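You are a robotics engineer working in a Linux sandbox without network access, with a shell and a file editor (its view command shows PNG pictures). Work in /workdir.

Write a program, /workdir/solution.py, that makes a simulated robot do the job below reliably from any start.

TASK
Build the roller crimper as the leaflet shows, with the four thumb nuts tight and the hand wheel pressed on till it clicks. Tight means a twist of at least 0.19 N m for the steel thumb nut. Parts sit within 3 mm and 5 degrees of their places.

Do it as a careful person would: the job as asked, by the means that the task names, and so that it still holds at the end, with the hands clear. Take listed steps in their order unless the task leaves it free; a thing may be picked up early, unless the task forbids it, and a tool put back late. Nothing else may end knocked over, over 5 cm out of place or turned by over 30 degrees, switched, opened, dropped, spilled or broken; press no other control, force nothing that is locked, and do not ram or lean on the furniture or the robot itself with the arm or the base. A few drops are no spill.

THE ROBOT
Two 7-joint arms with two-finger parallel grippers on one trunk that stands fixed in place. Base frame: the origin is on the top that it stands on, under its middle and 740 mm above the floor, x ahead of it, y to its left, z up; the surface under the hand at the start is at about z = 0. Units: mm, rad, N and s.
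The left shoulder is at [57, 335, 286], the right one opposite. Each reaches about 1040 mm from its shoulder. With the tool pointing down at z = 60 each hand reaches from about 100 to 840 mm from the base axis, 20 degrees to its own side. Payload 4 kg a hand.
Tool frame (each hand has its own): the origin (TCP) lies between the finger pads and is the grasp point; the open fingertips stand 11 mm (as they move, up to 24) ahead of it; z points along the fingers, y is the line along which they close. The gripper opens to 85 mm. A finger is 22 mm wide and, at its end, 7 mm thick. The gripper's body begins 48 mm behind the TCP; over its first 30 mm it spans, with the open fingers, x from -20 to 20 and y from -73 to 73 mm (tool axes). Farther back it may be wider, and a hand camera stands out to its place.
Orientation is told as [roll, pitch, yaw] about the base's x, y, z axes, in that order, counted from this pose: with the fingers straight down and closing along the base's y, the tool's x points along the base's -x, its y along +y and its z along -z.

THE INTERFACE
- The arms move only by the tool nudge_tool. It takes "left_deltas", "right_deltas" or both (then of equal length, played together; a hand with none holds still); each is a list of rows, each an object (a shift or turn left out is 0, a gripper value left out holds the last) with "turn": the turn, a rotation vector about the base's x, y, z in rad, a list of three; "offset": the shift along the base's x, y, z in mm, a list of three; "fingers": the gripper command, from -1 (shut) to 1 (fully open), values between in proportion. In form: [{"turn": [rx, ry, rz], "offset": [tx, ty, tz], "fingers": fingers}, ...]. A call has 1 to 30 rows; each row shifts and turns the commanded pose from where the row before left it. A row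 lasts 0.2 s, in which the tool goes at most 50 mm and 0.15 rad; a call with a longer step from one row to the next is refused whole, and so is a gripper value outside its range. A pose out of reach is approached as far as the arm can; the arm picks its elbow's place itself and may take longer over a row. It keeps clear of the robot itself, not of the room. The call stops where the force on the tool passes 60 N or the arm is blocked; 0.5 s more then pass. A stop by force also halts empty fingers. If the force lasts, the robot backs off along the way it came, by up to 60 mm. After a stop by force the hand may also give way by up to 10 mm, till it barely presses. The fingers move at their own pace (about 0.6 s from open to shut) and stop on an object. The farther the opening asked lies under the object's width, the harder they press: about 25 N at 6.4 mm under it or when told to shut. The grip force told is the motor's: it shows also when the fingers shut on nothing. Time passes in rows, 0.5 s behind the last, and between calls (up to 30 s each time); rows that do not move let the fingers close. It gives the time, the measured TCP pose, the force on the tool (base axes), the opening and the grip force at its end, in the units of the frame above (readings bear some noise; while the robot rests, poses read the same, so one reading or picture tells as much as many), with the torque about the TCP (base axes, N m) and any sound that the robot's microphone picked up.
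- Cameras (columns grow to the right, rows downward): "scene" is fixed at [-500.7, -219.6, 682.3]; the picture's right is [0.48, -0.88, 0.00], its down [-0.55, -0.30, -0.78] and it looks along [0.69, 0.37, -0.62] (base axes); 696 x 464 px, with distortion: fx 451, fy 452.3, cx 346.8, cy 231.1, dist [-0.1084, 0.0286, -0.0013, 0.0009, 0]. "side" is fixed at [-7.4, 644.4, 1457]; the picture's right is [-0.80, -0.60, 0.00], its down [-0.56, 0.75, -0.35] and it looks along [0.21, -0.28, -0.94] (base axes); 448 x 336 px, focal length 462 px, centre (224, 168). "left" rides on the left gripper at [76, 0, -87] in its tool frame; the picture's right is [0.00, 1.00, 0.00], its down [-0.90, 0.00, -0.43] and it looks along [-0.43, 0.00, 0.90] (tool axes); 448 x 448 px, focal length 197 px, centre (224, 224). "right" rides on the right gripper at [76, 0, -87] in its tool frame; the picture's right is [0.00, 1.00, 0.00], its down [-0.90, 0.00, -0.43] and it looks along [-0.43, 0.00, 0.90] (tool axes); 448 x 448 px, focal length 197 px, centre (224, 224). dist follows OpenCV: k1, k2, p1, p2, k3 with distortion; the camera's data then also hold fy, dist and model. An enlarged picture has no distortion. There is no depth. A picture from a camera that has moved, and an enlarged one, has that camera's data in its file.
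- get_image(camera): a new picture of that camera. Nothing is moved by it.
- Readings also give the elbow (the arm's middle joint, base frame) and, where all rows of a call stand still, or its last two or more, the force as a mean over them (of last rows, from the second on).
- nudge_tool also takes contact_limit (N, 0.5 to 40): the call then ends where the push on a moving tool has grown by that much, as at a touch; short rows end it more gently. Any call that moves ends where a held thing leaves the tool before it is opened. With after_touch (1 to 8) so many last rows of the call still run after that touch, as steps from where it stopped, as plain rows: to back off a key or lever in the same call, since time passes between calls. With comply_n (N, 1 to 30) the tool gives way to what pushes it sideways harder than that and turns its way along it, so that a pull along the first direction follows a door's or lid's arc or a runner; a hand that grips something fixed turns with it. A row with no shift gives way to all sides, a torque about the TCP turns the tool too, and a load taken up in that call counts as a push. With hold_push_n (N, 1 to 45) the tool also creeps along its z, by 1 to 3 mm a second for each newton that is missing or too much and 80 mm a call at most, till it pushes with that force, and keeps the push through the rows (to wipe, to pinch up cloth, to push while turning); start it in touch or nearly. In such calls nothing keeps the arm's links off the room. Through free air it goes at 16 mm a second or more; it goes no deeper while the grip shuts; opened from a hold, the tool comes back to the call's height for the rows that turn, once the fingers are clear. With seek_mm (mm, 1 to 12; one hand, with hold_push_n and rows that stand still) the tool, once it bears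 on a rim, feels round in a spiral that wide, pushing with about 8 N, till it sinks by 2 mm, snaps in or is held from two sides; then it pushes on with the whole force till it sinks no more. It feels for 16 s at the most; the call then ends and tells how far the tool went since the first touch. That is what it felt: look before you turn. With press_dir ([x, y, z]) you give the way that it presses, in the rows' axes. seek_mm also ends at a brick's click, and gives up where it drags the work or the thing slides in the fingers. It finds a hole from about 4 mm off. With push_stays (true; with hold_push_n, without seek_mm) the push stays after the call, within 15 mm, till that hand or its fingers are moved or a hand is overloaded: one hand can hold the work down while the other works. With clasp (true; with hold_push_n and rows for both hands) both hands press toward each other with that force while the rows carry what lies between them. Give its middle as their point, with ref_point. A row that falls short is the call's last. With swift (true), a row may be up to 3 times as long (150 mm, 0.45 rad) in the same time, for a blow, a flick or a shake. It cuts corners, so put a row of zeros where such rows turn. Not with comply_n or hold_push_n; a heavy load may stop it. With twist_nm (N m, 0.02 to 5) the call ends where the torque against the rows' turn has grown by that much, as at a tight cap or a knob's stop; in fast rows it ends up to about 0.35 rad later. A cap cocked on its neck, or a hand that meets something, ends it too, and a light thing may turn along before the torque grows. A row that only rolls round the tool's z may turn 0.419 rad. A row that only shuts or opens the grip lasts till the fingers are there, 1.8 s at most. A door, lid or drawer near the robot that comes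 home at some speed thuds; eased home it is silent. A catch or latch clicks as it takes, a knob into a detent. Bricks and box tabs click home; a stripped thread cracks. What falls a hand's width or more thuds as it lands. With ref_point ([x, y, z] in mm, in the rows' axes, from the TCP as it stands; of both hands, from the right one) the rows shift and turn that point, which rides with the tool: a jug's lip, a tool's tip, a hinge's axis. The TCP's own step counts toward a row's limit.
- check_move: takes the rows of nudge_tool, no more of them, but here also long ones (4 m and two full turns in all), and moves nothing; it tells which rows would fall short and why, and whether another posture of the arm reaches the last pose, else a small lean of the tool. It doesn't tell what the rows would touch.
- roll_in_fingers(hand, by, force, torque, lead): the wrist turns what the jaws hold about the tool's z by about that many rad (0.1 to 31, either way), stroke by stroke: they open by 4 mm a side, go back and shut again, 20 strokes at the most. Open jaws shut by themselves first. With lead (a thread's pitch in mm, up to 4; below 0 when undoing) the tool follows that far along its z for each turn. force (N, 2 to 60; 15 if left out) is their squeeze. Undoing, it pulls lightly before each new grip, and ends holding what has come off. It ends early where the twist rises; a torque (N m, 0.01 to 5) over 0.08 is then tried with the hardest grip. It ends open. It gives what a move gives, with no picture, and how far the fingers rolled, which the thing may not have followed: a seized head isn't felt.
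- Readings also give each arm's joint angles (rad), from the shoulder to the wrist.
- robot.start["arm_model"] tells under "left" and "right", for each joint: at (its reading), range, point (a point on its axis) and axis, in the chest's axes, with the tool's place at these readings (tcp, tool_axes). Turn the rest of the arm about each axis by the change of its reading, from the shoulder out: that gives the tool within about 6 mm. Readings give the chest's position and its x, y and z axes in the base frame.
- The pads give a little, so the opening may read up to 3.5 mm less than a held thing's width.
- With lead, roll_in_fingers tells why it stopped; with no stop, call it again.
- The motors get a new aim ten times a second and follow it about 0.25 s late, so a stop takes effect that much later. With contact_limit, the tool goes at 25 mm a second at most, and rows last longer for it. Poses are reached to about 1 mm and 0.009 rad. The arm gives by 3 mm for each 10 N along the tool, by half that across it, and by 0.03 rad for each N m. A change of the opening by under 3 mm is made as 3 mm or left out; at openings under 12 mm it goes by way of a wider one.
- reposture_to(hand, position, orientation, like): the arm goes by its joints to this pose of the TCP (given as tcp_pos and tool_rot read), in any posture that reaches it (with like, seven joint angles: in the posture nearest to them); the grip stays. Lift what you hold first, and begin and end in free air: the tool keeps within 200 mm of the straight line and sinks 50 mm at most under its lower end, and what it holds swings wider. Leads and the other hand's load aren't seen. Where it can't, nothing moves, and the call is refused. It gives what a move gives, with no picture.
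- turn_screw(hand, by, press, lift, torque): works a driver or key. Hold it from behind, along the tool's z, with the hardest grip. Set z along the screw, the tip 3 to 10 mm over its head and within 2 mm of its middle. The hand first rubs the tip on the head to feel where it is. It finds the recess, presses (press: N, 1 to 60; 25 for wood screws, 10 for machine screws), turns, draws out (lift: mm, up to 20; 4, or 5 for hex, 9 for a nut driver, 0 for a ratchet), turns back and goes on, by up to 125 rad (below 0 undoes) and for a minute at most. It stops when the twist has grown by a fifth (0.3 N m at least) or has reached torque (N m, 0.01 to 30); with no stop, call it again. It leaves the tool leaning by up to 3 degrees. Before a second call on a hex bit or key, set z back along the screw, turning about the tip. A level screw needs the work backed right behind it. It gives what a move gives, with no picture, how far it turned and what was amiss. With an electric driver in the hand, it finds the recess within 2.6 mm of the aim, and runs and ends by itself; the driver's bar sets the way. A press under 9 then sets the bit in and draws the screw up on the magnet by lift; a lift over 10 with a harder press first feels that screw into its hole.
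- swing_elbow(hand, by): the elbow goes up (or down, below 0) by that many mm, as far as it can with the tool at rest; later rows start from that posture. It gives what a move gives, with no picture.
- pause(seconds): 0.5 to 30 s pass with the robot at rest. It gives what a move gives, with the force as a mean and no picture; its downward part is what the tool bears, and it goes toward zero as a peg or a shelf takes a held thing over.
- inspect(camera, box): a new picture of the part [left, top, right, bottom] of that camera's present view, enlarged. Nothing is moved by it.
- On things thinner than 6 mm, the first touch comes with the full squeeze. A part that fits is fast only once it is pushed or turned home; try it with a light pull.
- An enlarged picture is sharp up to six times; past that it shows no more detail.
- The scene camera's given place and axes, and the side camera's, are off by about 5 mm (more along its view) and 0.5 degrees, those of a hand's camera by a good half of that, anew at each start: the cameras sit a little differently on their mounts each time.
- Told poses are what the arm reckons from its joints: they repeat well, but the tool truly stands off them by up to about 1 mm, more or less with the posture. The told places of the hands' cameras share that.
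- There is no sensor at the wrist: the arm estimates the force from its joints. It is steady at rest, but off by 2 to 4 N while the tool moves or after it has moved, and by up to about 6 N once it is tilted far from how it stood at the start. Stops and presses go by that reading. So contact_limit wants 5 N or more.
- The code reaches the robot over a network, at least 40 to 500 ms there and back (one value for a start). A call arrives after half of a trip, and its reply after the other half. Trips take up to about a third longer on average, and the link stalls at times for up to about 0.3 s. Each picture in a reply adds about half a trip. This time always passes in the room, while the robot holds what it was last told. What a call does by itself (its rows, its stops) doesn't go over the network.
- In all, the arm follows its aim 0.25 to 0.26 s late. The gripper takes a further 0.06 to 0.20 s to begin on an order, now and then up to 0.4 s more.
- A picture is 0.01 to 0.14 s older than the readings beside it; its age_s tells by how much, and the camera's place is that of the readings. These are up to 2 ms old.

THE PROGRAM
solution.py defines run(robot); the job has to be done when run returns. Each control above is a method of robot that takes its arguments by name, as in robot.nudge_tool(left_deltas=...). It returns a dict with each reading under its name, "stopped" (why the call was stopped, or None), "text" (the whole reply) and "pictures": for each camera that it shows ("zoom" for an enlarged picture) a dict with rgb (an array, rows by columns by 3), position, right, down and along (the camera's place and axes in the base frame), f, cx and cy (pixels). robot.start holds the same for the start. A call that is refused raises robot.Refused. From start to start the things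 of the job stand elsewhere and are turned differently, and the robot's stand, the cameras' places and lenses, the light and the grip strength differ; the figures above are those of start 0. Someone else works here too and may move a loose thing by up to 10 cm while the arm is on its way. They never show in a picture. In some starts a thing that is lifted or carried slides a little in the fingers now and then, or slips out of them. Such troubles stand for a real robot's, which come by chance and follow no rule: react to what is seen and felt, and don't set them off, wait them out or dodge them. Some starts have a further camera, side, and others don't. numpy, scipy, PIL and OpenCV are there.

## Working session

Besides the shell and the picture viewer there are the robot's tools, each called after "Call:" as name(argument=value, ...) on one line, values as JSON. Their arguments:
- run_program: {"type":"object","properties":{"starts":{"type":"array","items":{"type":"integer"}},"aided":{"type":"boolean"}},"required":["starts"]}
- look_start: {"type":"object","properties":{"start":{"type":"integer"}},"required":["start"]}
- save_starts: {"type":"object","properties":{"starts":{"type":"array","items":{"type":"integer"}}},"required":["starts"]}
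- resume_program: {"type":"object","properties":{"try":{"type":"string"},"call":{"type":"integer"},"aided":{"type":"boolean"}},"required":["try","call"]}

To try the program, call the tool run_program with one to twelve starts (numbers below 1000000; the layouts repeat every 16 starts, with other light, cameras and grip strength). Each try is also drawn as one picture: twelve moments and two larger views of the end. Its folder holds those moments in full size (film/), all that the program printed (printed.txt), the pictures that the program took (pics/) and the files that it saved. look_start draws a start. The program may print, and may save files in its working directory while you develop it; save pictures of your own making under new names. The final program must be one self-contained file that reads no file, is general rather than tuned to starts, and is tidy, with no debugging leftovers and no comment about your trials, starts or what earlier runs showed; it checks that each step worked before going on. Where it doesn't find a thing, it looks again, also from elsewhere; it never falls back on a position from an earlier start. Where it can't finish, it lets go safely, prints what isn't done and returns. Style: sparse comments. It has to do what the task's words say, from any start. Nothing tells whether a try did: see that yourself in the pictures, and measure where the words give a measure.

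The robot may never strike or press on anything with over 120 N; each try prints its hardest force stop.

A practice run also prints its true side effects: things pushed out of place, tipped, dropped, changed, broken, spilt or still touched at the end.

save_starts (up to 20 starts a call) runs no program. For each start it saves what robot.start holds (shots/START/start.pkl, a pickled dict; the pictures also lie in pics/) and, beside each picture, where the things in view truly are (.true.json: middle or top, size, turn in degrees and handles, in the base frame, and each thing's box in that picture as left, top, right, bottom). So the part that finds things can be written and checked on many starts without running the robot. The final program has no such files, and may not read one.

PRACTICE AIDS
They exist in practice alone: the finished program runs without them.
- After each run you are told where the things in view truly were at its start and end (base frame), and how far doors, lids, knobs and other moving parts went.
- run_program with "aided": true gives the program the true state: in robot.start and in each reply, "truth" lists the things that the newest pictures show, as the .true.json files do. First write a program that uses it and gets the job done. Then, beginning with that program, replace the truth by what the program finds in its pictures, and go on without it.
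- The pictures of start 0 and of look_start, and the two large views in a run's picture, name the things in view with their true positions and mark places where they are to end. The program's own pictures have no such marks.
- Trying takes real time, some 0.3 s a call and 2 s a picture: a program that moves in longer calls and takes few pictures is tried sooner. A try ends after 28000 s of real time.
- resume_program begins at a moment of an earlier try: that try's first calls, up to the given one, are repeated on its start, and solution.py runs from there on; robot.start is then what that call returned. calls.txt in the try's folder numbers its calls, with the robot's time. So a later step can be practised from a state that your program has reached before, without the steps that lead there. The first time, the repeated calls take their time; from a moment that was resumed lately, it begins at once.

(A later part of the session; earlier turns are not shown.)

```bash
cd /workdir; cat src/40_find.py src/50_arm.py
```

```text
# ---------------------------------------------------------------- finding things

def find_plate(views):
    """The plate's rough pose from any pictures, or None."""
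    cell, xs, ys = 4, np.arange(-200, 900, 4), np.arange(-700, 700, 4)
    points = np.c_[grid(xs, ys), np.full(len(xs) * len(ys), PLATE_TOP)]
    green = sum(v.shows('green', points) for v in views)
    brown = sum(v.shows('table', points) for v in views)
    evidence = ((green - brown) / np.maximum(green + brown, 1)).reshape(len(xs), -1).astype(np.float32)
    offsets = grid(*[np.arange(-190, 191, cell)] * 2)
    best = (0, None)
    for yaw in np.radians(np.arange(0, 180, 2)):
        beyond = (np.abs(offsets @ turn(yaw * EZ)[:2, :2]) - [145, 75]).max(1)
        kernel = (beyond < 0) / (beyond < 0).sum() - ((beyond > 0) & (beyond < 24)) / 3000
        score = cv2.matchTemplate(evidence, kernel.reshape(96, 96).astype(np.float32), cv2.TM_CCORR)
        i, j = np.unravel_index(score.argmax(), score.shape)
        if score[i, j] > best[0]:
            best = score[i, j], shift(xs[i] + 190, ys[j] + 190) @ turn(yaw * EZ)
    if best[0] < .6:
        return None
    marks = grid(np.arange(-46, 47, 2), np.arange(-74, -40, 2), [PLATE_TOP])
    options = [best[1], best[1] @ turn(np.pi * EZ)]
    yellow = [sum(v.shows('mark', carry(T, marks)).mean() for v in views) for T in options]
    return options[np.argmax(yellow)] if max(yellow) > max(.05, 2 * min(yellow)) else None


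def calibrate(views, plate):
    """Fits the plate and the camera's place on its mount to several views of one hand."""
    x = np.zeros(9 + 6 * len(views))
    spread = np.r_[15, 15, .08, [3] * 3, [.007] * 3, np.tile([.35] * 3 + [.001] * 3, len(views))]
    stiffness = np.diag(1 / spread ** 2)
    for reach in (6, 6, 4, 3, 2, 1, .6, 0, 0):
        A, b, shares = stiffness.copy(), -stiffness @ x, []
        for i, view in enumerate(views):
            own = slice(9 + 6 * i, 15 + 6 * i)
            a, c, met, weights = edge_equations(
                view, plate_outline,
                lambda y: (plate @ shift(y[0], y[1]) @ turn(y[2] * EZ), view.told @ twist(y[3:9] + y[own])),
                x, max(reach * view.scale(plate[:3, 3]), 1.5), [*range(9), *range(own.start, own.stop)])
            A, b = A + a, b + c
            shares.append(met @ weights / max(weights.sum(), 60))
        x += np.linalg.solve(A, b)
    return plate @ shift(x[0], x[1]) @ turn(x[2] * EZ), twist(x[3:9]), np.median(shares)


def find_leaflet(views, plate):
    """Pose of the middle of the leaflet's lower edge, or None."""
    w = LEAFLET_SIZE[0] / 2
    up = np.array([0, np.cos(LEAFLET_SLOPE), np.sin(LEAFLET_SLOPE)])
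    along, rise = np.linspace(6 - w, w - 6, 21), np.linspace(8, 100, 8)
    paper = np.array([x * EX + 7 * up for x in along] + [s * (w - 6) * EX + r * up for s in (-1, 1) for r in rise])
    around = np.array([(x, -7, 0) for x in along] + [s * (w + 7) * EX + r * up for s in (-1, 1) for r in rise])

    def scores(options):
        total, seen = 0, 1e-3
        for view in views:
            inner, outer = (np.vstack([carry(T, p) for T in options]) for p in (paper, around))
            both = view.sees(inner) & view.sees(outer)
            step = view.sample(view.colours['white'], view.project(inner)) - \
                view.sample(view.colours['white'], view.project(outer))
            total = total + (step * both).reshape(len(options), -1).sum(1)
            seen = seen + both.reshape(len(options), -1).sum(1)
        return total / np.maximum(seen, 30)

    best = plate @ shift(y=190)
    for x, y, yaw in ((np.arange(-100, 101, 12), np.arange(-80, 81, 7), np.arange(-.12, .13, .04)),
                      (np.arange(-15, 16, 3), np.arange(-8, 9, 2), np.arange(-.03, .04, .01))):
        options = [best @ shift(a, b) @ turn(c * EZ) for a, b, c in grid(x, y, yaw)]
        found = scores(options)
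        best = options[found.argmax()]
    return best if found.max() > .3 else None


def leaflet_solids(T):
    w, h = LEAFLET_SIZE
    return moved(T @ turn(LEAFLET_SLOPE * EX), [box((0, h / 2, -100), (w / 2 + 3, h / 2 + 3, 104))])


def find_table(views, plate):
    """The table's least and greatest x and y in the plate's frame."""
    steps = np.arange(-1000, 1001, 10)
    points = carry(plate, grid(steps, steps, [0]))
    brown = sum(view.shows('table', points) > .5 for view in views).reshape(len(steps), -1) > 0
    seen = sum(view.sample(view.clear, view.project(points)) for view in views).reshape(len(steps), -1) > 0
    edges = []
    for on, known, across in ((brown, seen, np.abs(steps) < 300), (brown.T, seen.T, np.abs(steps) < 550)):
        off = steps[(on[:, across].sum(1) < .25 * known[:, across].sum(1)) & (known[:, across].mean(1) > .2)]
        edges.append([max(off[off < -300], default=-700), min(off[off > 300], default=700)])
    return np.array(edges, float).T


def matches(view, kind, near, reach, least=.4):
    """Places within reach of near where the part's silhouette fits its colour, as (score, pose)."""
    cell = np.interp(max(kind.size), [16, 70, 220], [1, 1.6, 2.5])
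    lean = norm((view.eye - near)[:2]) / (view.eye[2] - near[2])
    n = int((norm(kind.half[:2]) + kind.half[2] * min(lean, 2) * 1.3 + 8) / cell)
    m = n + int(reach / cell)
    points = near + cell * grid(np.arange(-m, m + 1), np.arange(-m, m + 1), [0])
    evidence = view.shows(kind.colour, points, .35).reshape(2 * m + 1, -1)
    yaws = [0] if kind.form == 'ring' else np.arange(0, np.pi, np.pi / (60 if kind.size[0] > 100 else 30))
    corners, scores = hull_points(kind.solids()[0]), []
    blur = int(2 * max(4, 2.5 / view.scale(near)) / cell) | 1
    for yaw in yaws:
        rays = carry(pose(near) @ turn(yaw * EZ), corners) - view.eye
        flat = (view.eye + rays * (near[2] - view.eye[2]) / rays[:, 2:] - near)[:, 1::-1] / cell + n
        inside = np.zeros((2 * n + 1, 2 * n + 1), np.uint8)
        cv2.fillConvexPoly(inside, cv2.convexHull(np.round(16 * flat).astype(np.int32)), 1, shift=4)
        band = cv2.dilate(inside, np.ones((blur + 2, blur + 2), np.uint8)) - cv2.dilate(inside, None)
        inside = cv2.erode(inside, None)
        kernel = inside / max(inside.sum(), 1) - band / max(band.sum(), 1)
        scores.append(cv2.matchTemplate(evidence, kernel.astype(np.float32), cv2.TM_CCORR))
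    best, which = np.max(scores, 0), np.argmax(scores, 0)
    peaks = (best > least) & (best == cv2.dilate(best, np.ones((int(24 / cell) | 1,) * 2, np.uint8)))
    return sorted(((float(best[i, j]), pose(near + cell * np.array([i + n - m, j + n - m, 0])) @
                    turn(yaws[which[i, j]] * EZ)) for i, j in np.argwhere(peaks)), key=lambda found: -found[0])


def sightings(view, kind, allowed):
    """Every place where the view seems to show this kind of part; allowed tells which points may hold one."""
    mask = (view.colours[kind.colour] * view.clear > .5).astype(np.uint8)
    uv = np.argwhere(mask)[:, ::-1]
    points = view.on_level(uv, kind.rest)
    wrong = ~allowed(points)
    mask[uv[wrong, 1], uv[wrong, 0]] = 0
    count, labels = cv2.connectedComponents(cv2.morphologyEx(mask, cv2.MORPH_CLOSE, np.ones((3, 3), np.uint8)))
    found = []
    for label in range(1, count):
        blob = points[(labels[uv[:, 1], uv[:, 0]] == label) & ~wrong]
        if len(blob) < 12:
            continue
        extent, middle = np.ptp(blob, axis=0).max(), (blob.min(0) + blob.max(0)) / 2
        area = len(blob) / view.scale(middle) ** 2 / (kind.size[0] * kind.size[1])
        if area > .25 and .4 * max(kind.size) < extent < 2 * max(kind.size) + 90:
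            found += matches(view, kind, middle, 10 + abs(extent - kind.size[0]) / 2)
    return found


def pointing(view, kind, T):
    """Above zero if the drive roller's stub, or the wheel's red face, is at the +x end of this pose."""
    if kind is WHEEL:
        side = np.sign(carry(inv(T), view.eye)[0])
        face = carry(T, grid([side * kind.half[0]], np.arange(-9, 10, 2), np.arange(-9, 10, 2)))
        return side * (view.shows('red', face).mean() - .15)
    ends = [carry(T, s * grid(np.arange(139, 153), np.arange(-3, 4), [0])) for s in (1, -1)]
    bare = [view.shows('table', end, .5).mean() + view.shows('green', end).mean() for end in ends]
    return bare[1] - bare[0]


def attitudes(kind, askew):
    """The ways in which the part's outer form can be turned, lying flat or askew."""
    step = np.interp(max(kind.size), (25, 70, 160), (.26, .14, .09))
    pitches, rolls = (0, np.pi / 2), (0, np.pi / 2)
    if askew:
        steepest = .6 if kind.size[0] > 100 else 1.4
        pitches, rolls = np.arange(-steepest, steepest + .01, 1.3 * step), np.arange(10) * np.pi / 10
    base = turn(np.pi / 2 * EY) if kind.form == 'ring' else np.eye(4)
    return [turn(yaw * EZ) @ turn(pitch * EY) @ turn(roll * EX) @ base
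            for yaw, pitch, roll in grid(np.arange(0, np.pi, step), pitches, rolls if kind.form == 'bar' else [0])]


def locate(views, paints, kind, centre, source):
    """The full pose of a part that two views show round this point, and the share of its edges that were met.

    A part that looks the same either way up is taken to have tipped away from the point source.
    """
    def judged(T):
        fits = [fit([view], kind.outline, T, [.6] * 3 + [.005] * 3, 1) for view in views]
        return sum((f.share - .45) * f.weight for f in fits), np.mean([f.share for f in fits]), T

    step = np.interp(max(kind.size), (16, 70, 220), (1.5, 2.6, 6))
    across = np.arange(-1, 1.01, step / (7 + .17 * max(kind.size))) * (7 + .17 * max(kind.size))
    offsets, found = grid(across, across, np.arange(-12, 13, 1.4 * step)), []
    for askew in (False, True):
        poses = [shift(*centre) @ R for R in attitudes(kind, askew)]
        for T in sweep(views, kind, poses, offsets, step, paints)[:8]:
            T = fit(views, kind.outline, T, [5, 5, 5, .2, .2, .2], 1.5 * step).pose
            flipped = [judged(T @ turn(np.pi * v)) for v in (0 * EX, EX, EY)]
            found.append(max(flipped, key=lambda item: item[0] + 3 * item[2][2, 2] +
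                             item[2][:3, 2] @ unit((T[:3, 3] - source) * [1, 1, 0])))
        _, share, T = max(found, key=lambda item: item[0])
        if share > .75:
            break
    return fit(views, kind.outline, T, [2, 2, 2, .1, .1, .1], 1).pose, share


# ---------------------------------------------------------------- one arm

class Arm:
    """pose is where the tool is, aim is where it was last told to be."""

    def __init__(self, robot, side):
        self.robot, self.side = robot, side
        self.mount = np.eye(4)
        self.part, self.grasp, self.span = None, None, 0
        self.read(robot.start)
        self.aim = self.pose

    def read(self, reply):
        def value(name):
            return np.array(reply[f'{self.side}_{name}'], float)
        self.pose = pose(value('tcp_pos'), Rotation.from_euler('xyz', value('tool_rot')).as_matrix()) @ DOWN
        self.q, self.elbow = value('joint angles') * JOINT_SIGNS[self.side], value('elbow')
        self.width, self.force = float(value('grip_width')), value('wrist_force')
        self.reply = reply

    @property
    def held(self):
        """The pose of the held part."""
        return self.pose @ self.grasp

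    def use(self, control, **arguments):
        self.read(getattr(self.robot, control)(hand=self.side, **arguments))
        self.aim = self.pose

    def rows(self, poses):
        return [{'offset': (B[:3, 3] - A[:3, 3]).tolist(), 'turn': rotvec(B @ inv(A)).tolist()}
                for A, B in zip([self.aim, *poses], poses)]

    def play(self, poses, width=None, **options):
        """Runs through these poses; False if the arm was stopped on the way."""
        for i in range(0, len(poses), 30):
            rows = self.rows(poses[i:i + 30])
            if width is not None:
                rows[0]['fingers'] = float(np.clip(width / 42.5 - 1, -1, 1))
            self.read(self.robot.nudge_tool(**{f'{self.side}_deltas': rows}, **options))
            self.aim = poses[i + len(rows) - 1]
            if self.reply['stopped']:
                self.aim = self.pose
                tell(self, 'STOP')  #dbg
            if self.part and (self.width < self.span - 5 or 'left the tool' in (self.reply['stopped'] or '')):
                part, self.part = self.part, None
                raise Astray(f'the {part.kind.name} slipped out of the fingers', self.held[:3, 3])
            if self.reply['stopped']:
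                return False
        apart, angle = gap(self.aim, self.pose)
        if apart > 3 or angle > .03 or 'hold_push_n' in options:
            self.aim = self.pose
        return True

    def line(self, goal, step=30., rest=0, **options):
        apart, angle = gap(self.aim, goal)
        n = int(max(apart / step, angle / min(.12, step / 100))) + 1
        return self.play([blend(self.aim, goal, (i + 1) / n) for i in range(n)] + [goal] * rest, **options)

    def settle(self, goal):
        """Brings the tool itself to a pose, whatever load has been bending the arm."""
        for _ in range(4):
            if gap(self.pose, goal)[0] > .7:
                self.aim = pose(self.pose[:3, 3], self.aim[:3, :3])
                self.line(pose(goal[:3, 3], self.aim[:3, :3]), 2)

    def push(self, force, direction, rows=6, **options):
        self.play([self.aim] * rows, hold_push_n=force, press_dir=list(map(float, direction)), **options)

    def grip(self, width):
        self.play([self.aim], width)

    def let_go(self, spare):
        part, self.part = self.part, None
        self.grip(self.span + spare)
        return part

    def load(self):
        return moved(self.grasp, self.part.kind.solids()) if self.part else []

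    def solids(self):
        return moved(self.pose, gripper(self.width) + self.load()) + links(self.side, self.elbow, self.pose)

    def picture(self, points=None):
        """A picture of the hand's camera, enlarged to just hold these points."""
        if points is None:
            return self.robot.get_image(camera=self.side)['pictures'][self.side]
        local = carry(inv(self.pose @ LENS @ self.mount), points)
        uv = np.clip(PIXELS / 2 + FOCAL * local[:, :2] / np.maximum(local[:, 2:], 1), 0, PIXELS)
        half = np.clip(np.ptp(uv, axis=0).max() / 2, 38, PIXELS / 2)
        middle = np.clip((uv.min(0) + uv.max(0)) / 2, half, PIXELS - half)
        frame = [int(round(c)) for c in np.r_[middle - half, middle + half]]
        return self.robot.inspect(camera=self.side, box=frame)['pictures']['zoom']


def perch(side, azimuth, radius=310, height=340, roll=0.):
    out = turn(azimuth * EZ) @ shift(radius, 0, height)
    return shift(*SHOULDERS[side][:2]) @ out @ turn((np.pi + roll) * EZ) @ DOWN


def facing(side, point, roll=0.):
    """The tool upright at a point, its camera turned by roll from the side away from the arm's base."""
    x, y = (point - SHOULDERS[side])[:2]
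    return perch(side, np.arctan2(y, x), np.hypot(x, y), point[2], roll)


def clearance(side, postures, shape, obstacles):
    """The least gap between the obstacles and the arm in these postures; shape holds the hand's beads."""
    spheres, k = [], np.linspace(0, 1, 8)[:, None]
    for q in postures:
        elbow, T = chain(side, q)
        wrist = T[:3, 3] - WRIST * T[:3, 2]
        arm = np.r_[elbow + .6 * k * (SHOULDERS[side] - elbow), elbow + k * (wrist - elbow)]
        spheres += [np.c_[carry(T, shape[:, :3]), shape[:, 3]], np.c_[arm, np.r_[75 - 20 * k, 75 - 27 * k]]]
    return spacing(obstacles, np.vstack(spheres))


def route(side, start, goal, shape, obstacles, margin=22):
    """Tool poses, a row apart, of a free way between two poses; None if there is none."""
    ends = [joints(side, start), joints(side, goal)]
    if ends[0] is None or not in_reach(ends[1]):
        return None
    room = [min(clearance(side, [q], shape, obstacles) - 3, margin) for q in ends]
    poses = [shift(z=rise) @ T @ shift(z=-back) for T in (start, goal)
             for rise, back in ((50, 0), (110, 0), (190, 0), (280, 0), (0, 80), (60, 80), (0, 160))]
    dice, low, high = np.random.default_rng(0), np.minimum(*ends), np.maximum(*ends)
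    for radius in np.r_[dice.uniform(150, 600, 70), dice.uniform(130, 230, 30)]:
        q = dice.uniform(low, high)
        poses.append(perch(side, q[0] + dice.normal(0, .3), radius, dice.uniform(180, 450), dice.normal(0, .3) - q[6]))
    vias = [q for q in (joints(side, T) for T in poses) if in_reach(q)]
    nodes = np.array(ends + [q for q in vias if clearance(side, [q], shape, obstacles) >= margin])
    lengths = norm((nodes[:, None] - nodes) * [450, 450, 0, 350, 300, 300, 150], axis=2) + 40
    free = set()

    def between(i, j, step):
        return np.linspace(nodes[i], nodes[j], int(lengths[i, j] / step) + 2)[1:]

    for _ in range(1500):
        before = dijkstra(lengths, indices=0, return_predecessors=True)[1]
        if before[1] < 0:
            break
        path = [1]
        while path[0]:
            path.insert(0, before[path[0]])
        for i, j in zip(path, path[1:]):
            need, postures = min([margin] + [room[k] for k in (i, j) if k < 2]), between(i, j, 25)
            middle_first = sorted(range(len(postures)), key=lambda k: (k + 1) % 6 * 99 + abs(k - len(postures) / 2))
            if (i, j) in free or all(clearance(side, [postures[k]], shape, obstacles) >= need for k in middle_first):
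                free.add((i, j))
            else:
                lengths[i, j] = lengths[j, i] = 0
                break
        else:
            rows = [start]
            for i, j in zip(path, path[1:]):
                fine = [chain(side, q)[1] for q in between(i, j, 6)]
                for T, after in zip(fine, fine[1:]):
                    apart, angle = gap(rows[-1], after)
                    if apart > 42 or angle > .135:
                        rows.append(T)
                rows += [fine[-1]] * 2
            return rows[1:]
    return None
```

```bash
cd /workdir; sed -n 125,182p src/20_parts.py; sed -n 1,35p src/30_vision.py; cat src/60_bench.py src/65_survey.py
```

```text
class Part:
    kind: Kind
    pose: np.ndarray
    score: float = 1.
    askew: bool = False

    @property
    def upright(self):
        return not self.askew and not self.kind.turns(self.pose[2, :3])

    def solids(self):
        return moved(self.pose, self.kind.solids())

    def cradle(self):
        half = (60, 22, 7) if self.kind.form == 'roller' else (19, 25, 7)
        return moved(self.pose, [box((0, 0, 7 - self.kind.rest), half)])[0]

    def overlaps(self, other):
        if gap(self.pose, other.pose)[0] > self.kind.half[0] + other.kind.half[0] + 20:
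            return False
        return spacing(self.solids()[:1], beads(other.solids()[:1])) < -1


def closing_lines(kind, up):
    """Directions in the part's frame along which the fingers could close on it."""
    if kind.form == 'bar':
        lines = [*np.eye(3), *-np.eye(3)]
    else:
        along = abs(up @ kind.axis)
        side = unit(np.cross(up, kind.axis)) if along < .99 else EY
        count = 24 if along > .7 else 2
        lines = [carry(turn(2 * np.pi * i / count * kind.axis), side) for i in range(count)] + [kind.axis, -kind.axis]
    return [y for y in lines if kind.depth(y) < 36 and abs(y @ up) < .72]


def grasps(part):
    """Ways to hold a part: (tool pose in its frame, width, cost, whether it can be given a useful quarter turn)."""
    kind, up = part.kind, part.pose[2, :3]
    for y in closing_lines(kind, up):
        z = unit(up - y * (y @ up))
        x = np.cross(y, z)
        frame, width, top = pose(R=np.column_stack([x, y, z])), 2 * kind.depth(y), kind.depth(z)
        low = top - kind.bite if part.upright else -3 if part.askew else max(top - 22, 2.5 - top)
        cost = 2 * (width > 60) + 4 * abs(y @ up)
        for tilt, along in itertools.product(TILTS, (0, 12, -12) if kind.depth(x) > 50 else (0,)):
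            s, c = np.sin(tilt), np.cos(tilt)
            tip = shift(along - 16 * s * c, 0, low + 11 * abs(s))
            yield frame @ tip @ leaning(tilt, width), width, cost + 3 * abs(tilt) + .2 * abs(along), False
        for side, tilt in itertools.product((1, -1), (.55, .7, .87, 1.02)):
            if not part.askew and kind.turns(side * x) < kind.turns(up):
                tip = shift(side * (11 * np.cos(tilt) - min(kind.depth(x) - 2, 12)), 0,
                            11 * np.sin(tilt) - min(top - 2, 12))
                yield frame @ tip @ leaning(side * tilt, width), width, cost + 3 * abs(tilt - .78), True


def leaning(tilt, width):
    """The tool with its fingertips at the origin, tilted about the line along which they close."""
    return DOWN @ turn(tilt * EY) @ shift(z=-fingertip(width))


# ---------------------------------------------------------------- pictures and outlines

def tints(rgb):
    """Redness, blueness and brightness, all as logarithms; colours that glare has bleached are restored."""
    r, g, b = np.moveaxis(np.log(rgb + 8), -1, 0)
    glare = ramp(rgb[..., 1], 195, 255) ** 2
    return np.stack([(1 + 2.2 * glare) * (r - g), (1 + 2.2 * glare) * (b - g), g + .4 * glare], -1)


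def table_tint(pictures):
    t = np.vstack([tints(p['rgb'][::3, ::3].astype(np.float32)).reshape(-1, 3) for p in pictures])
    brown = (t[:, 0] > .11) & (t[:, 0] < .4) & (t[:, 1] > -.42) & (t[:, 1] < -.05) & (t[:, 2] > 4.1)
    return np.median(t[brown] if brown.sum() > 200 else t, 0)


class View:
    """A picture with its camera; blind lists the solids that are known to stand in the way."""

    def __init__(self, picture, table, mount=np.eye(4), blind=()):
        self.rgb = np.asarray(picture['rgb'], np.float32)
        axes = np.column_stack([picture['right'], picture['down'], picture['along']])
        self.told = pose(picture['position'], Rotation.from_matrix(axes).as_matrix())
        self.pose = self.told @ mount
        self.f = picture['f']
        self.centre = np.array([picture['cx'], picture['cy']]) - .5
        self.bulge = picture.get('dist', (0, 0))[:2]
        self.size = np.array(self.rgb.shape[1::-1])
        self.table, self.blind = table, []
        self.hide(blind)

    def hide(self, solids):
        rays = self.rays(grid((0, self.size[0]), (0, self.size[1])))
        middle = unit(rays.sum(0))


# ---------------------------------------------------------------- moving about the bench

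class Bench:
    """What is known about the table, and how the arms get about on it."""
    HEADROOM = box((0, 0, -50), (2000, 2000, 105))

    def __init__(self, robot):
        self.robot = robot
        self.arms = [Arm(robot, side) for side in SHOULDERS]
        self.tints = {}
        self.plate, self.edges = None, None
        self.fixtures, self.walls = POST + column('left') + column('right'), []
        self.loose, self.fitted, self.cradles = [], [], {}
        self.perches = {side: [] for side in SHOULDERS}

    def other(self, arm):
        return self.arms[arm is self.arms[0]]

    def built(self):
        pegs = [] if self.plate is None else moved(self.plate, PEGS)
        return pegs + [solid for part in self.fitted for solid in part.solids()]

    def scenery(self, but=None):
        return self.fixtures + self.built() + [s for part in self.loose if part is not but for s in part.solids()]

    def stands(self):
        """The plate itself and the cradles."""
        cradles = {part.kind: part.cradle() for part in self.loose if part.kind.cradled}
        return moved(self.plate, [SLAB]) + list({**cradles, **self.cradles}.values())

    def view(self, camera, picture, of_load=False):
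        blind = list(self.fixtures)
        for arm in self.arms:
            own = moved(arm.pose, fingers(arm.width) + ([] if of_load else arm.load()))
            blind += own if arm.side == camera else arm.solids()
        blind = [s for s in blind if distance([s], np.array([picture['position']]))[0] > 0]
        if camera not in self.tints:
            self.tints[camera] = table_tint([picture])
        mounts = {arm.side: arm.mount for arm in self.arms}
        return View(picture, self.tints[camera], mounts.get(camera, np.eye(4)), blind)

    def look(self, arm, solids=(), margin=0., of_load=False):
        """A view of the hand's camera, enlarged to hold these solids."""
        points = np.vstack([hull_points(solid, margin) for solid in solids]) if solids else None
        return self.view(arm.side, arm.picture(points), of_load)

    def room(self, arm, poses, width, obstacles):
        postures = [joints(arm.side, T) for T in poses]
        if not all(map(in_reach, postures)):
            return -np.inf
        return clearance(arm.side, postures, hand(round(width)), obstacles + self.walls)

    def way(self, arm, goal, alone=False):
        obstacles = self.scenery() + self.walls + [self.HEADROOM] + ([] if alone else self.other(arm).solids())
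        return route(arm.side, arm.aim, goal, beads(gripper(arm.width) + arm.load()), obstacles)

    def follow(self, arm, rows, width=None):
        if not arm.play(rows, width) or gap(arm.pose, rows[-1])[0] > 8:
            raise Trouble(f'the {arm.side} arm was held up on its way')
        if norm(arm.elbow - chain(arm.side, joints(arm.side, rows[-1]))[0]) > 80:
            arm.use('swing_elbow', by=150)

    def travel(self, arm, goal, width=None, then=()):
        """Goes to a pose by a free way; the other arm makes room for that and for the poses in then."""
        rows = self.way(arm, goal, alone=True)
        if rows:
            self.park(self.other(arm), self.reaching(arm, [*rows[::4], goal, *then]))
            rows = self.way(arm, goal)
        if not rows:
            raise Trouble(f'the {arm.side} arm finds no free way')
        self.follow(arm, rows, width)

    @contextmanager
    def visit(self, arm, above, goal, width=None):
        """Brings the hand to a pose above its goal, and back there afterwards whatever has happened."""
        self.travel(arm, above, width, [goal])
        try:
            yield
        finally:
            arm.line(pose(above[:3, 3], arm.aim[:3, :3]), 25)

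    def park(self, arm, busy):
        """Takes an idle arm well away from the solids in busy."""
        def room(T):
            return clearance(arm.side, [joints(arm.side, T)], hand(85), busy)

        here = room(arm.pose) if joints(arm.side, arm.pose) is not None else 0
        if here < 110:
            options = [(.05 * gap(T, arm.pose)[0] - min(room(T), 200), T) for T in self.perches[arm.side]]
            for _, T in sorted(options, key=lambda option: option[0])[:6]:
                rows = room(T) > here + 10 and self.way(arm, T)
                if rows:
                    return self.follow(arm, rows)

    def raise_elbow(self, arm):
        """Brings the arm into the plain elbow-up posture that the planning assumes."""
        arm.line(shift(z=max(390 - arm.pose[2, 3], 0)) @ arm.aim, 45)
        x, y = (arm.pose[:3, 3] - SHOULDERS[arm.side])[:2]
        T = perch(arm.side, np.arctan2(y, x), 340, 390)
        arm.use('reposture_to', position=T[:3, 3].tolist(),
                orientation=Rotation.from_matrix((T @ DOWN)[:3, :3]).as_euler('xyz').tolist(),
                like=(joints(arm.side, T) * JOINT_SIGNS[arm.side]).tolist())

    def reaching(self, arm, poses):
        """The solids of this arm at these tool poses."""
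        return [solid for T in poses if joints(arm.side, T) is not None for solid in
                moved(T, gripper(40)) + links(arm.side, chain(arm.side, joints(arm.side, T))[0], T)]

    def overview(self):
        """More and more views of the table, the later ones from high above whatever may stand on it."""
        views = [self.view(camera, picture) for camera, picture in self.robot.start['pictures'].items()]
        for arm in self.arms:
            self.raise_elbow(arm)
        yield views
        self.walls = [box((0, 0, 0), (2000, 2000, 290))]
        for azimuth, roll, arm in itertools.product((0, .6, -.6), (1.5, -1.5), self.arms):
            rows = self.way(arm, perch(arm.side, azimuth, 420, 390, roll))
            if rows:
                self.follow(arm, rows)
                views.append(self.look(arm))
                yield views

    def get_bearings(self):
        for views in self.overview():
            plate = find_plate(views)
            leaflet = None if plate is None else find_leaflet(views, plate)
            if leaflet is not None:
                break
        else:
            raise Trouble('the base plate and the leaflet are not found')
        self.plate = plate
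        self.edges = low, high = find_table(views, plate)
        self.fixtures += leaflet_solids(leaflet)
        self.walls = moved(plate, [box((0, high[1] + 500, 0), (2000, 500, 2000)),
                                   box((low[0] - 600, 0, 0), (500, 2000, 2000)),
                                   box((high[0] + 600, 0, 0), (500, 2000, 2000)),
                                   box((0, low[1] - 650, 0), (2000, 500, 2000))])
        for arm in self.arms:
            perches = [perch(arm.side, a, radius) for a in np.arange(-2.7, 2.8, .3) for radius in (280, 440, 600)]
            self.perches[arm.side] = [T for T in perches if self.room(arm, [T], 85, self.scenery()) > 35]
        return views

    def calibrate(self, arm):
        """Measures the plate's pose and the seat of this hand's camera from three sides."""
        for _ in range(3):
            views = []
            for roll in (-1.7, 0, 1.7):
                self.travel(arm, facing(arm.side, carry(self.plate, (0, -10, 205)), roll), 85)
                views.append(self.look(arm, moved(self.plate, [SLAB]), 5))
            plate, mount, share = calibrate(views, self.plate)
            print('calibrate', arm.side, round(share, 2))  #dbg
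            if share > .6:
                self.plate, arm.mount = plate, mount
                return
            plate = find_plate(views + [self.look(arm)])
            self.plate = self.plate if plate is None else plate
        raise Trouble('the base plate cannot be measured')


# ---------------------------------------------------------------- keeping track of the parts

def strain(side, T):
    """How awkward a tool pose is for the arm; infinite out of reach."""
    q = joints(side, T)
    if not in_reach(q) or q[5] < .2:
        return np.inf
    return .2 * abs(q[6]) + 2 * max(abs(q[6]) - 1.5, 0) + 3 * max(q[3] - 2.25, .7 - q[3], 0) + max(abs(q[4]) - 1, 0)


class Survey(Bench):
    """Knows where the loose parts lie, and finds those that have gone astray."""

    @cached_property
    def cells(self):
        (x0, y0), (x1, y1) = self.edges
        cells = carry(self.plate, grid(np.arange(x0, x1, 25), np.arange(y0, y1, 25), [PLATE_TOP + 5]))
        return cells[self.on_table(cells)]

    def on_table(self, points, beside=()):
        local = carry(inv(self.plate), points)
        low, high = self.edges
        inside = ((local[:, :2] > low + 20) & (local[:, :2] < high - 30)).all(1)
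        inside[inside] = distance([*self.fixtures, *beside], points[inside] * [1, 1, 0]) > 3
        return inside

    def vacant(self, kind):
        return [seat for seat in SEATS[kind] if not any(
            part.kind is kind and gap(part.pose, self.plate @ seat)[0] < 5 for part in self.fitted)]

    def note(self, view):
        """Adds what the view shows to the list of loose parts."""
        found = [Part(kind, T, score * ramp(view.scale(T[:3, 3]), -.6, .6)) for kind in SEATS for score, T in
                 sightings(view, kind, lambda points: self.on_table(points, moved(self.plate, [SLAB])))]
        kept = []
        for part in sorted(self.loose + found, key=lambda part: -part.score):
            if sum(p.kind is part.kind for p in kept) < part.kind.count and not any(map(part.overlaps, kept)):
                kept.append(part)
        self.loose = kept

    def tour(self, interest, count=16):
        """Views of the table's cells, those of most interest first."""
        scenery, lookouts = self.scenery(), []
        for arm, azimuth, radius, roll in itertools.product(self.arms, np.arange(-2.8, 2.9, .4), (260, 400, 540),
                                                            (-1.2, 0, 1.2)):
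            T = perch(arm.side, azimuth, radius, 230, roll)
            if self.room(arm, [T], 85, scenery) > 30:
                local = carry(inv(T @ LENS), self.cells)
                seen = (np.abs(local[:, :2]).max(1) < 1.02 * local[:, 2]) & (local[:, 2] < 450)
                blind = self.fixtures + self.built()[len(PEGS):] + moved(T, fingers(85))
                seen[seen] = ~hidden(blind, (T @ LENS)[:3, 3], self.cells[seen], 12)
                lookouts.append((arm, T, seen))
        while count and lookouts:
            gains = [interest @ seen / (1500 + gap(T, arm.pose)[0]) for arm, T, seen in lookouts]
            arm, T, seen = lookouts.pop(int(np.argmax(gains)))
            if self.way(arm, T, alone=True):
                self.travel(arm, T, 85)
                yield self.look(arm)
                interest, count = np.where(seen, .15 * interest, interest), count - 1

    def take_stock(self):
        """Looks round until every part has been seen well."""
        tour = self.tour(np.exp(-(norm(self.cells - self.plate[:3, 3], axis=1) / 600) ** 2))
        while sum(part.score > .7 for part in self.loose) < sum(kind.count for kind in SEATS):
            view = next(tour, None)
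            if view is None:
                break
            self.note(view)
            trace(self, 'stock', view, None, None, [p.kind.name[:5] for p in self.loose if p.score <= .7], len(self.loose))  #dbg

    def paint(self, view, kind):
        """Which pixels have the colour of this kind and show nothing known that looks like it."""
        if kind.colour in ('steel', 'white', 'black'):
            alike, known = (PLAIN, DRIVE, NUT, DOUBLE, LOWER, WHEEL), moved(self.plate, PEGS)
        elif kind.colour in ('yellow', 'gold', 'wood'):
            alike = (DRIVE, TABLE, BUSH)
            known = moved(self.plate, MARKS) + [s for s in self.stands()[1:] if s is not self.cradles.get(kind)]
        else:
            alike, known = (kind, WHEEL), []
        known += [s for part in self.fitted + self.loose if part.kind in alike and part.score > .7 for s in part.solids()]
        return view.colours['steel' if kind is DOUBLE else kind.colour] * view.clear * view.free_of(known)

    def patches(self, view, kind):
        """Lines of sight to the patches of colour that could be a stray part of this kind."""
        scale = view.scale(view.on_level(view.size[None] / 2, 0)[0])
        kernel = np.ones((int(.1 * kind.size[0] * scale) + 2 | 1,) * 2, np.uint8)
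        mask = cv2.morphologyEx((self.paint(view, kind) > .5).astype(np.uint8), cv2.MORPH_CLOSE, kernel)
        stats, middles = (a[1:] for a in cv2.connectedComponentsWithStats(mask)[2:])
        points, rays = view.on_level(middles, kind.rest), []
        for (_, _, w, h, area), point, ray, on in zip(stats, points, view.rays(middles), self.on_table(points)):
            scale = view.scale(point)
            if on and area > max(.2 * kind.size[0] * min(kind.size) * scale ** 2, 10) and \
                    max(w, h) / scale < 1.6 * norm(kind.size) + 40:
                rays.append((view.eye, ray))
        return rays

    def vantages(self, kind, point):
        """An arm and two poses from which its camera sees a point well, from different sides."""
        scenery, around, options = self.scenery(), point + grid((-8, 8), (-8, 8), [8]), []
        blind = [solid for solid in scenery if distance([solid], point[None])[0] > 3]
        for arm, azimuth, tilt, more in itertools.product(self.arms, np.arange(12) * np.pi / 6, (0, .35, -.35, .6),
                                                          (0, 80)):
            back = carry(LENS, (220 + .6 * kind.size[0] + more) * EZ)
            T = shift(*point) @ turn(azimuth * EZ) @ DOWN @ turn(tilt * EY) @ shift(*-back)
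            cost, eye = strain(arm.side, T) + 3 * abs(tilt) + more / 80, (T @ LENS)[:3, 3]
            if cost < np.inf and T[2, 3] > 110 and self.room(arm, [T], 85, scenery) > 28:
                options.append((cost + 10 * hidden(blind, eye, around).mean(), arm, T, unit(eye - point)))
        pairs = [(a[0] + b[0] - 10 * min(norm(a[3] - b[3]), .75), a[1], [a[2], b[2]])
                 for a, b in itertools.combinations(options, 2) if a[1] is b[1] and norm(a[3] - b[3]) > .3]
        for _, arm, poses in sorted(pairs, key=lambda pair: pair[0])[:10]:
            if all(self.way(arm, T, alone=True) for T in poses):
                return arm, sorted(poses, key=lambda T: gap(T, arm.pose)[1])
        return None, []

    def examine(self, kind, ray, height, source):
        """Looks from two sides at what lies on a line of sight; gives the part that fits it best, or None."""
        rays, views, point = [ray], [], meeting([ray], height)[0]
        arm, poses = self.vantages(kind, point)
        for T in poses:
            self.travel(arm, T, 85)
            wide = self.look(arm)
            options = [(*meeting([rays[-1], other], height), other) for other in self.patches(wide, kind)]
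            options = [(miss + .1 * abs(p[2] - height), p, other) for p, miss, other in options
                       if -20 < p[2] < 150 and miss < 8 + .2 * kind.size[0]]
            trace(self, 'wide', wide, None, None, point, len(options))  #dbg
            if options:
                _, point, other = min(options, key=lambda option: option[0])
                rays.append(other)
            views.append(self.look(arm, [box(point, [18 + .65 * kind.size[0]] * 3)]))
        if not views:
            return None
        paints = [self.paint(view, kind) for view in views]
        for view in views:
            view.hide(self.built())
        point[2] = max(point[2], min(kind.half))
        T, share = locate(views, paints, kind, point, source)
        part = Part(kind, kind.tidy(T), share, askew=True)
        levels = (0, PLATE_TOP, kind.rest - kind.half[2]) if kind.cradled else (0, PLATE_TOP)
        flat = min((kind.laid(part.pose, level) for level in levels), key=lambda flat: gap(flat, part.pose)[0])
        level = fit(views, kind.outline, flat, [2, 2, .01, 1e-4, 1e-4, .05], 1)
        if gap(flat, part.pose)[0] < 3.5 and gap(flat, part.pose)[1] < .1 + 2 / kind.size[0] and level.share > share - .12:
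            part.pose, part.askew = level.pose, False
        if kind in (WHEEL, DRIVE) and sum(pointing(view, kind, part.pose) for view in views) < 0:
            part.pose = part.pose @ turn(np.pi * EZ)
        for view in views:  #dbg
            trace(self, 'examine', view, kind, part.pose, share, level.share, part.pose[:3, 3], part.pose[2, :3], 'askew' * part.askew)  #dbg
            LOG[-1].update(point=point, source=source, paint=cv2.imencode('.png', (255 * paints[views.index(view)]).astype(np.uint8))[1].tobytes())  #dbg
        return part

    def suspects(self, kind, place):
        """Lines of sight along which a stray part may lie, each with its likely height."""
        def overviews():
            yield self.look(min(self.arms, key=lambda arm: norm(arm.pose[:3, 3] - place)))
            yield from itertools.islice(tour, 3)
            yield self.view('scene', self.robot.get_image(camera='scene')['pictures']['scene'])
            yield from tour

        def remoteness(ray):
            return norm((meeting([ray], kind.rest)[0] - place)[:2])

        for seat in self.vacant(kind):
            point = carry(self.plate, seat[:3, 3])
            if norm((point - place)[:2]) < 20 and place[2] > point[2] - 5:
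                yield (point, EZ), point[2]
        tour, far = self.tour(.02 + np.exp(-(norm((self.cells - place)[:, :2], axis=1) / 150) ** 2)), []
        for i, view in enumerate(overviews()):
            far += self.patches(view, kind)
            trace(self, 'overview', view, None, None, [meeting([ray], kind.rest)[0][:2].round().tolist() for ray in far])  #dbg
            near = sorted((ray for ray in far if remoteness(ray) < 150 * (i + 1)), key=remoteness)
            far = [ray for ray in far if remoteness(ray) >= 150 * (i + 1)]
            yield from ((ray, kind.rest) for ray in near)

    def hunt(self, kind, place):
        """Finds a stray part however it lies, looking first round the place where it was last."""
        found, tried = [], []
        for ray, height in self.suspects(kind, place):
            point = meeting([ray], height)[0]
            if sum(norm(point - other) < 20 + .2 * kind.size[0] for other in tried) < 2:
                tried.append(point)
                found += filter(None, [self.examine(kind, ray, height, place)])
                if len(tried) > 11 or any(part.score > .6 for part in found):
                    break
        best = max(found, key=lambda part: part.score, default=None)
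        if not best or best.score < .4:
            raise Lost(f'the {kind.name} is not found')
        best.score = 1. if best.score > .6 else .5
        self.loose = [part for part in self.loose
                      if not (part.overlaps(best) and (part.kind is kind or part.score < .7))] + [best]
```

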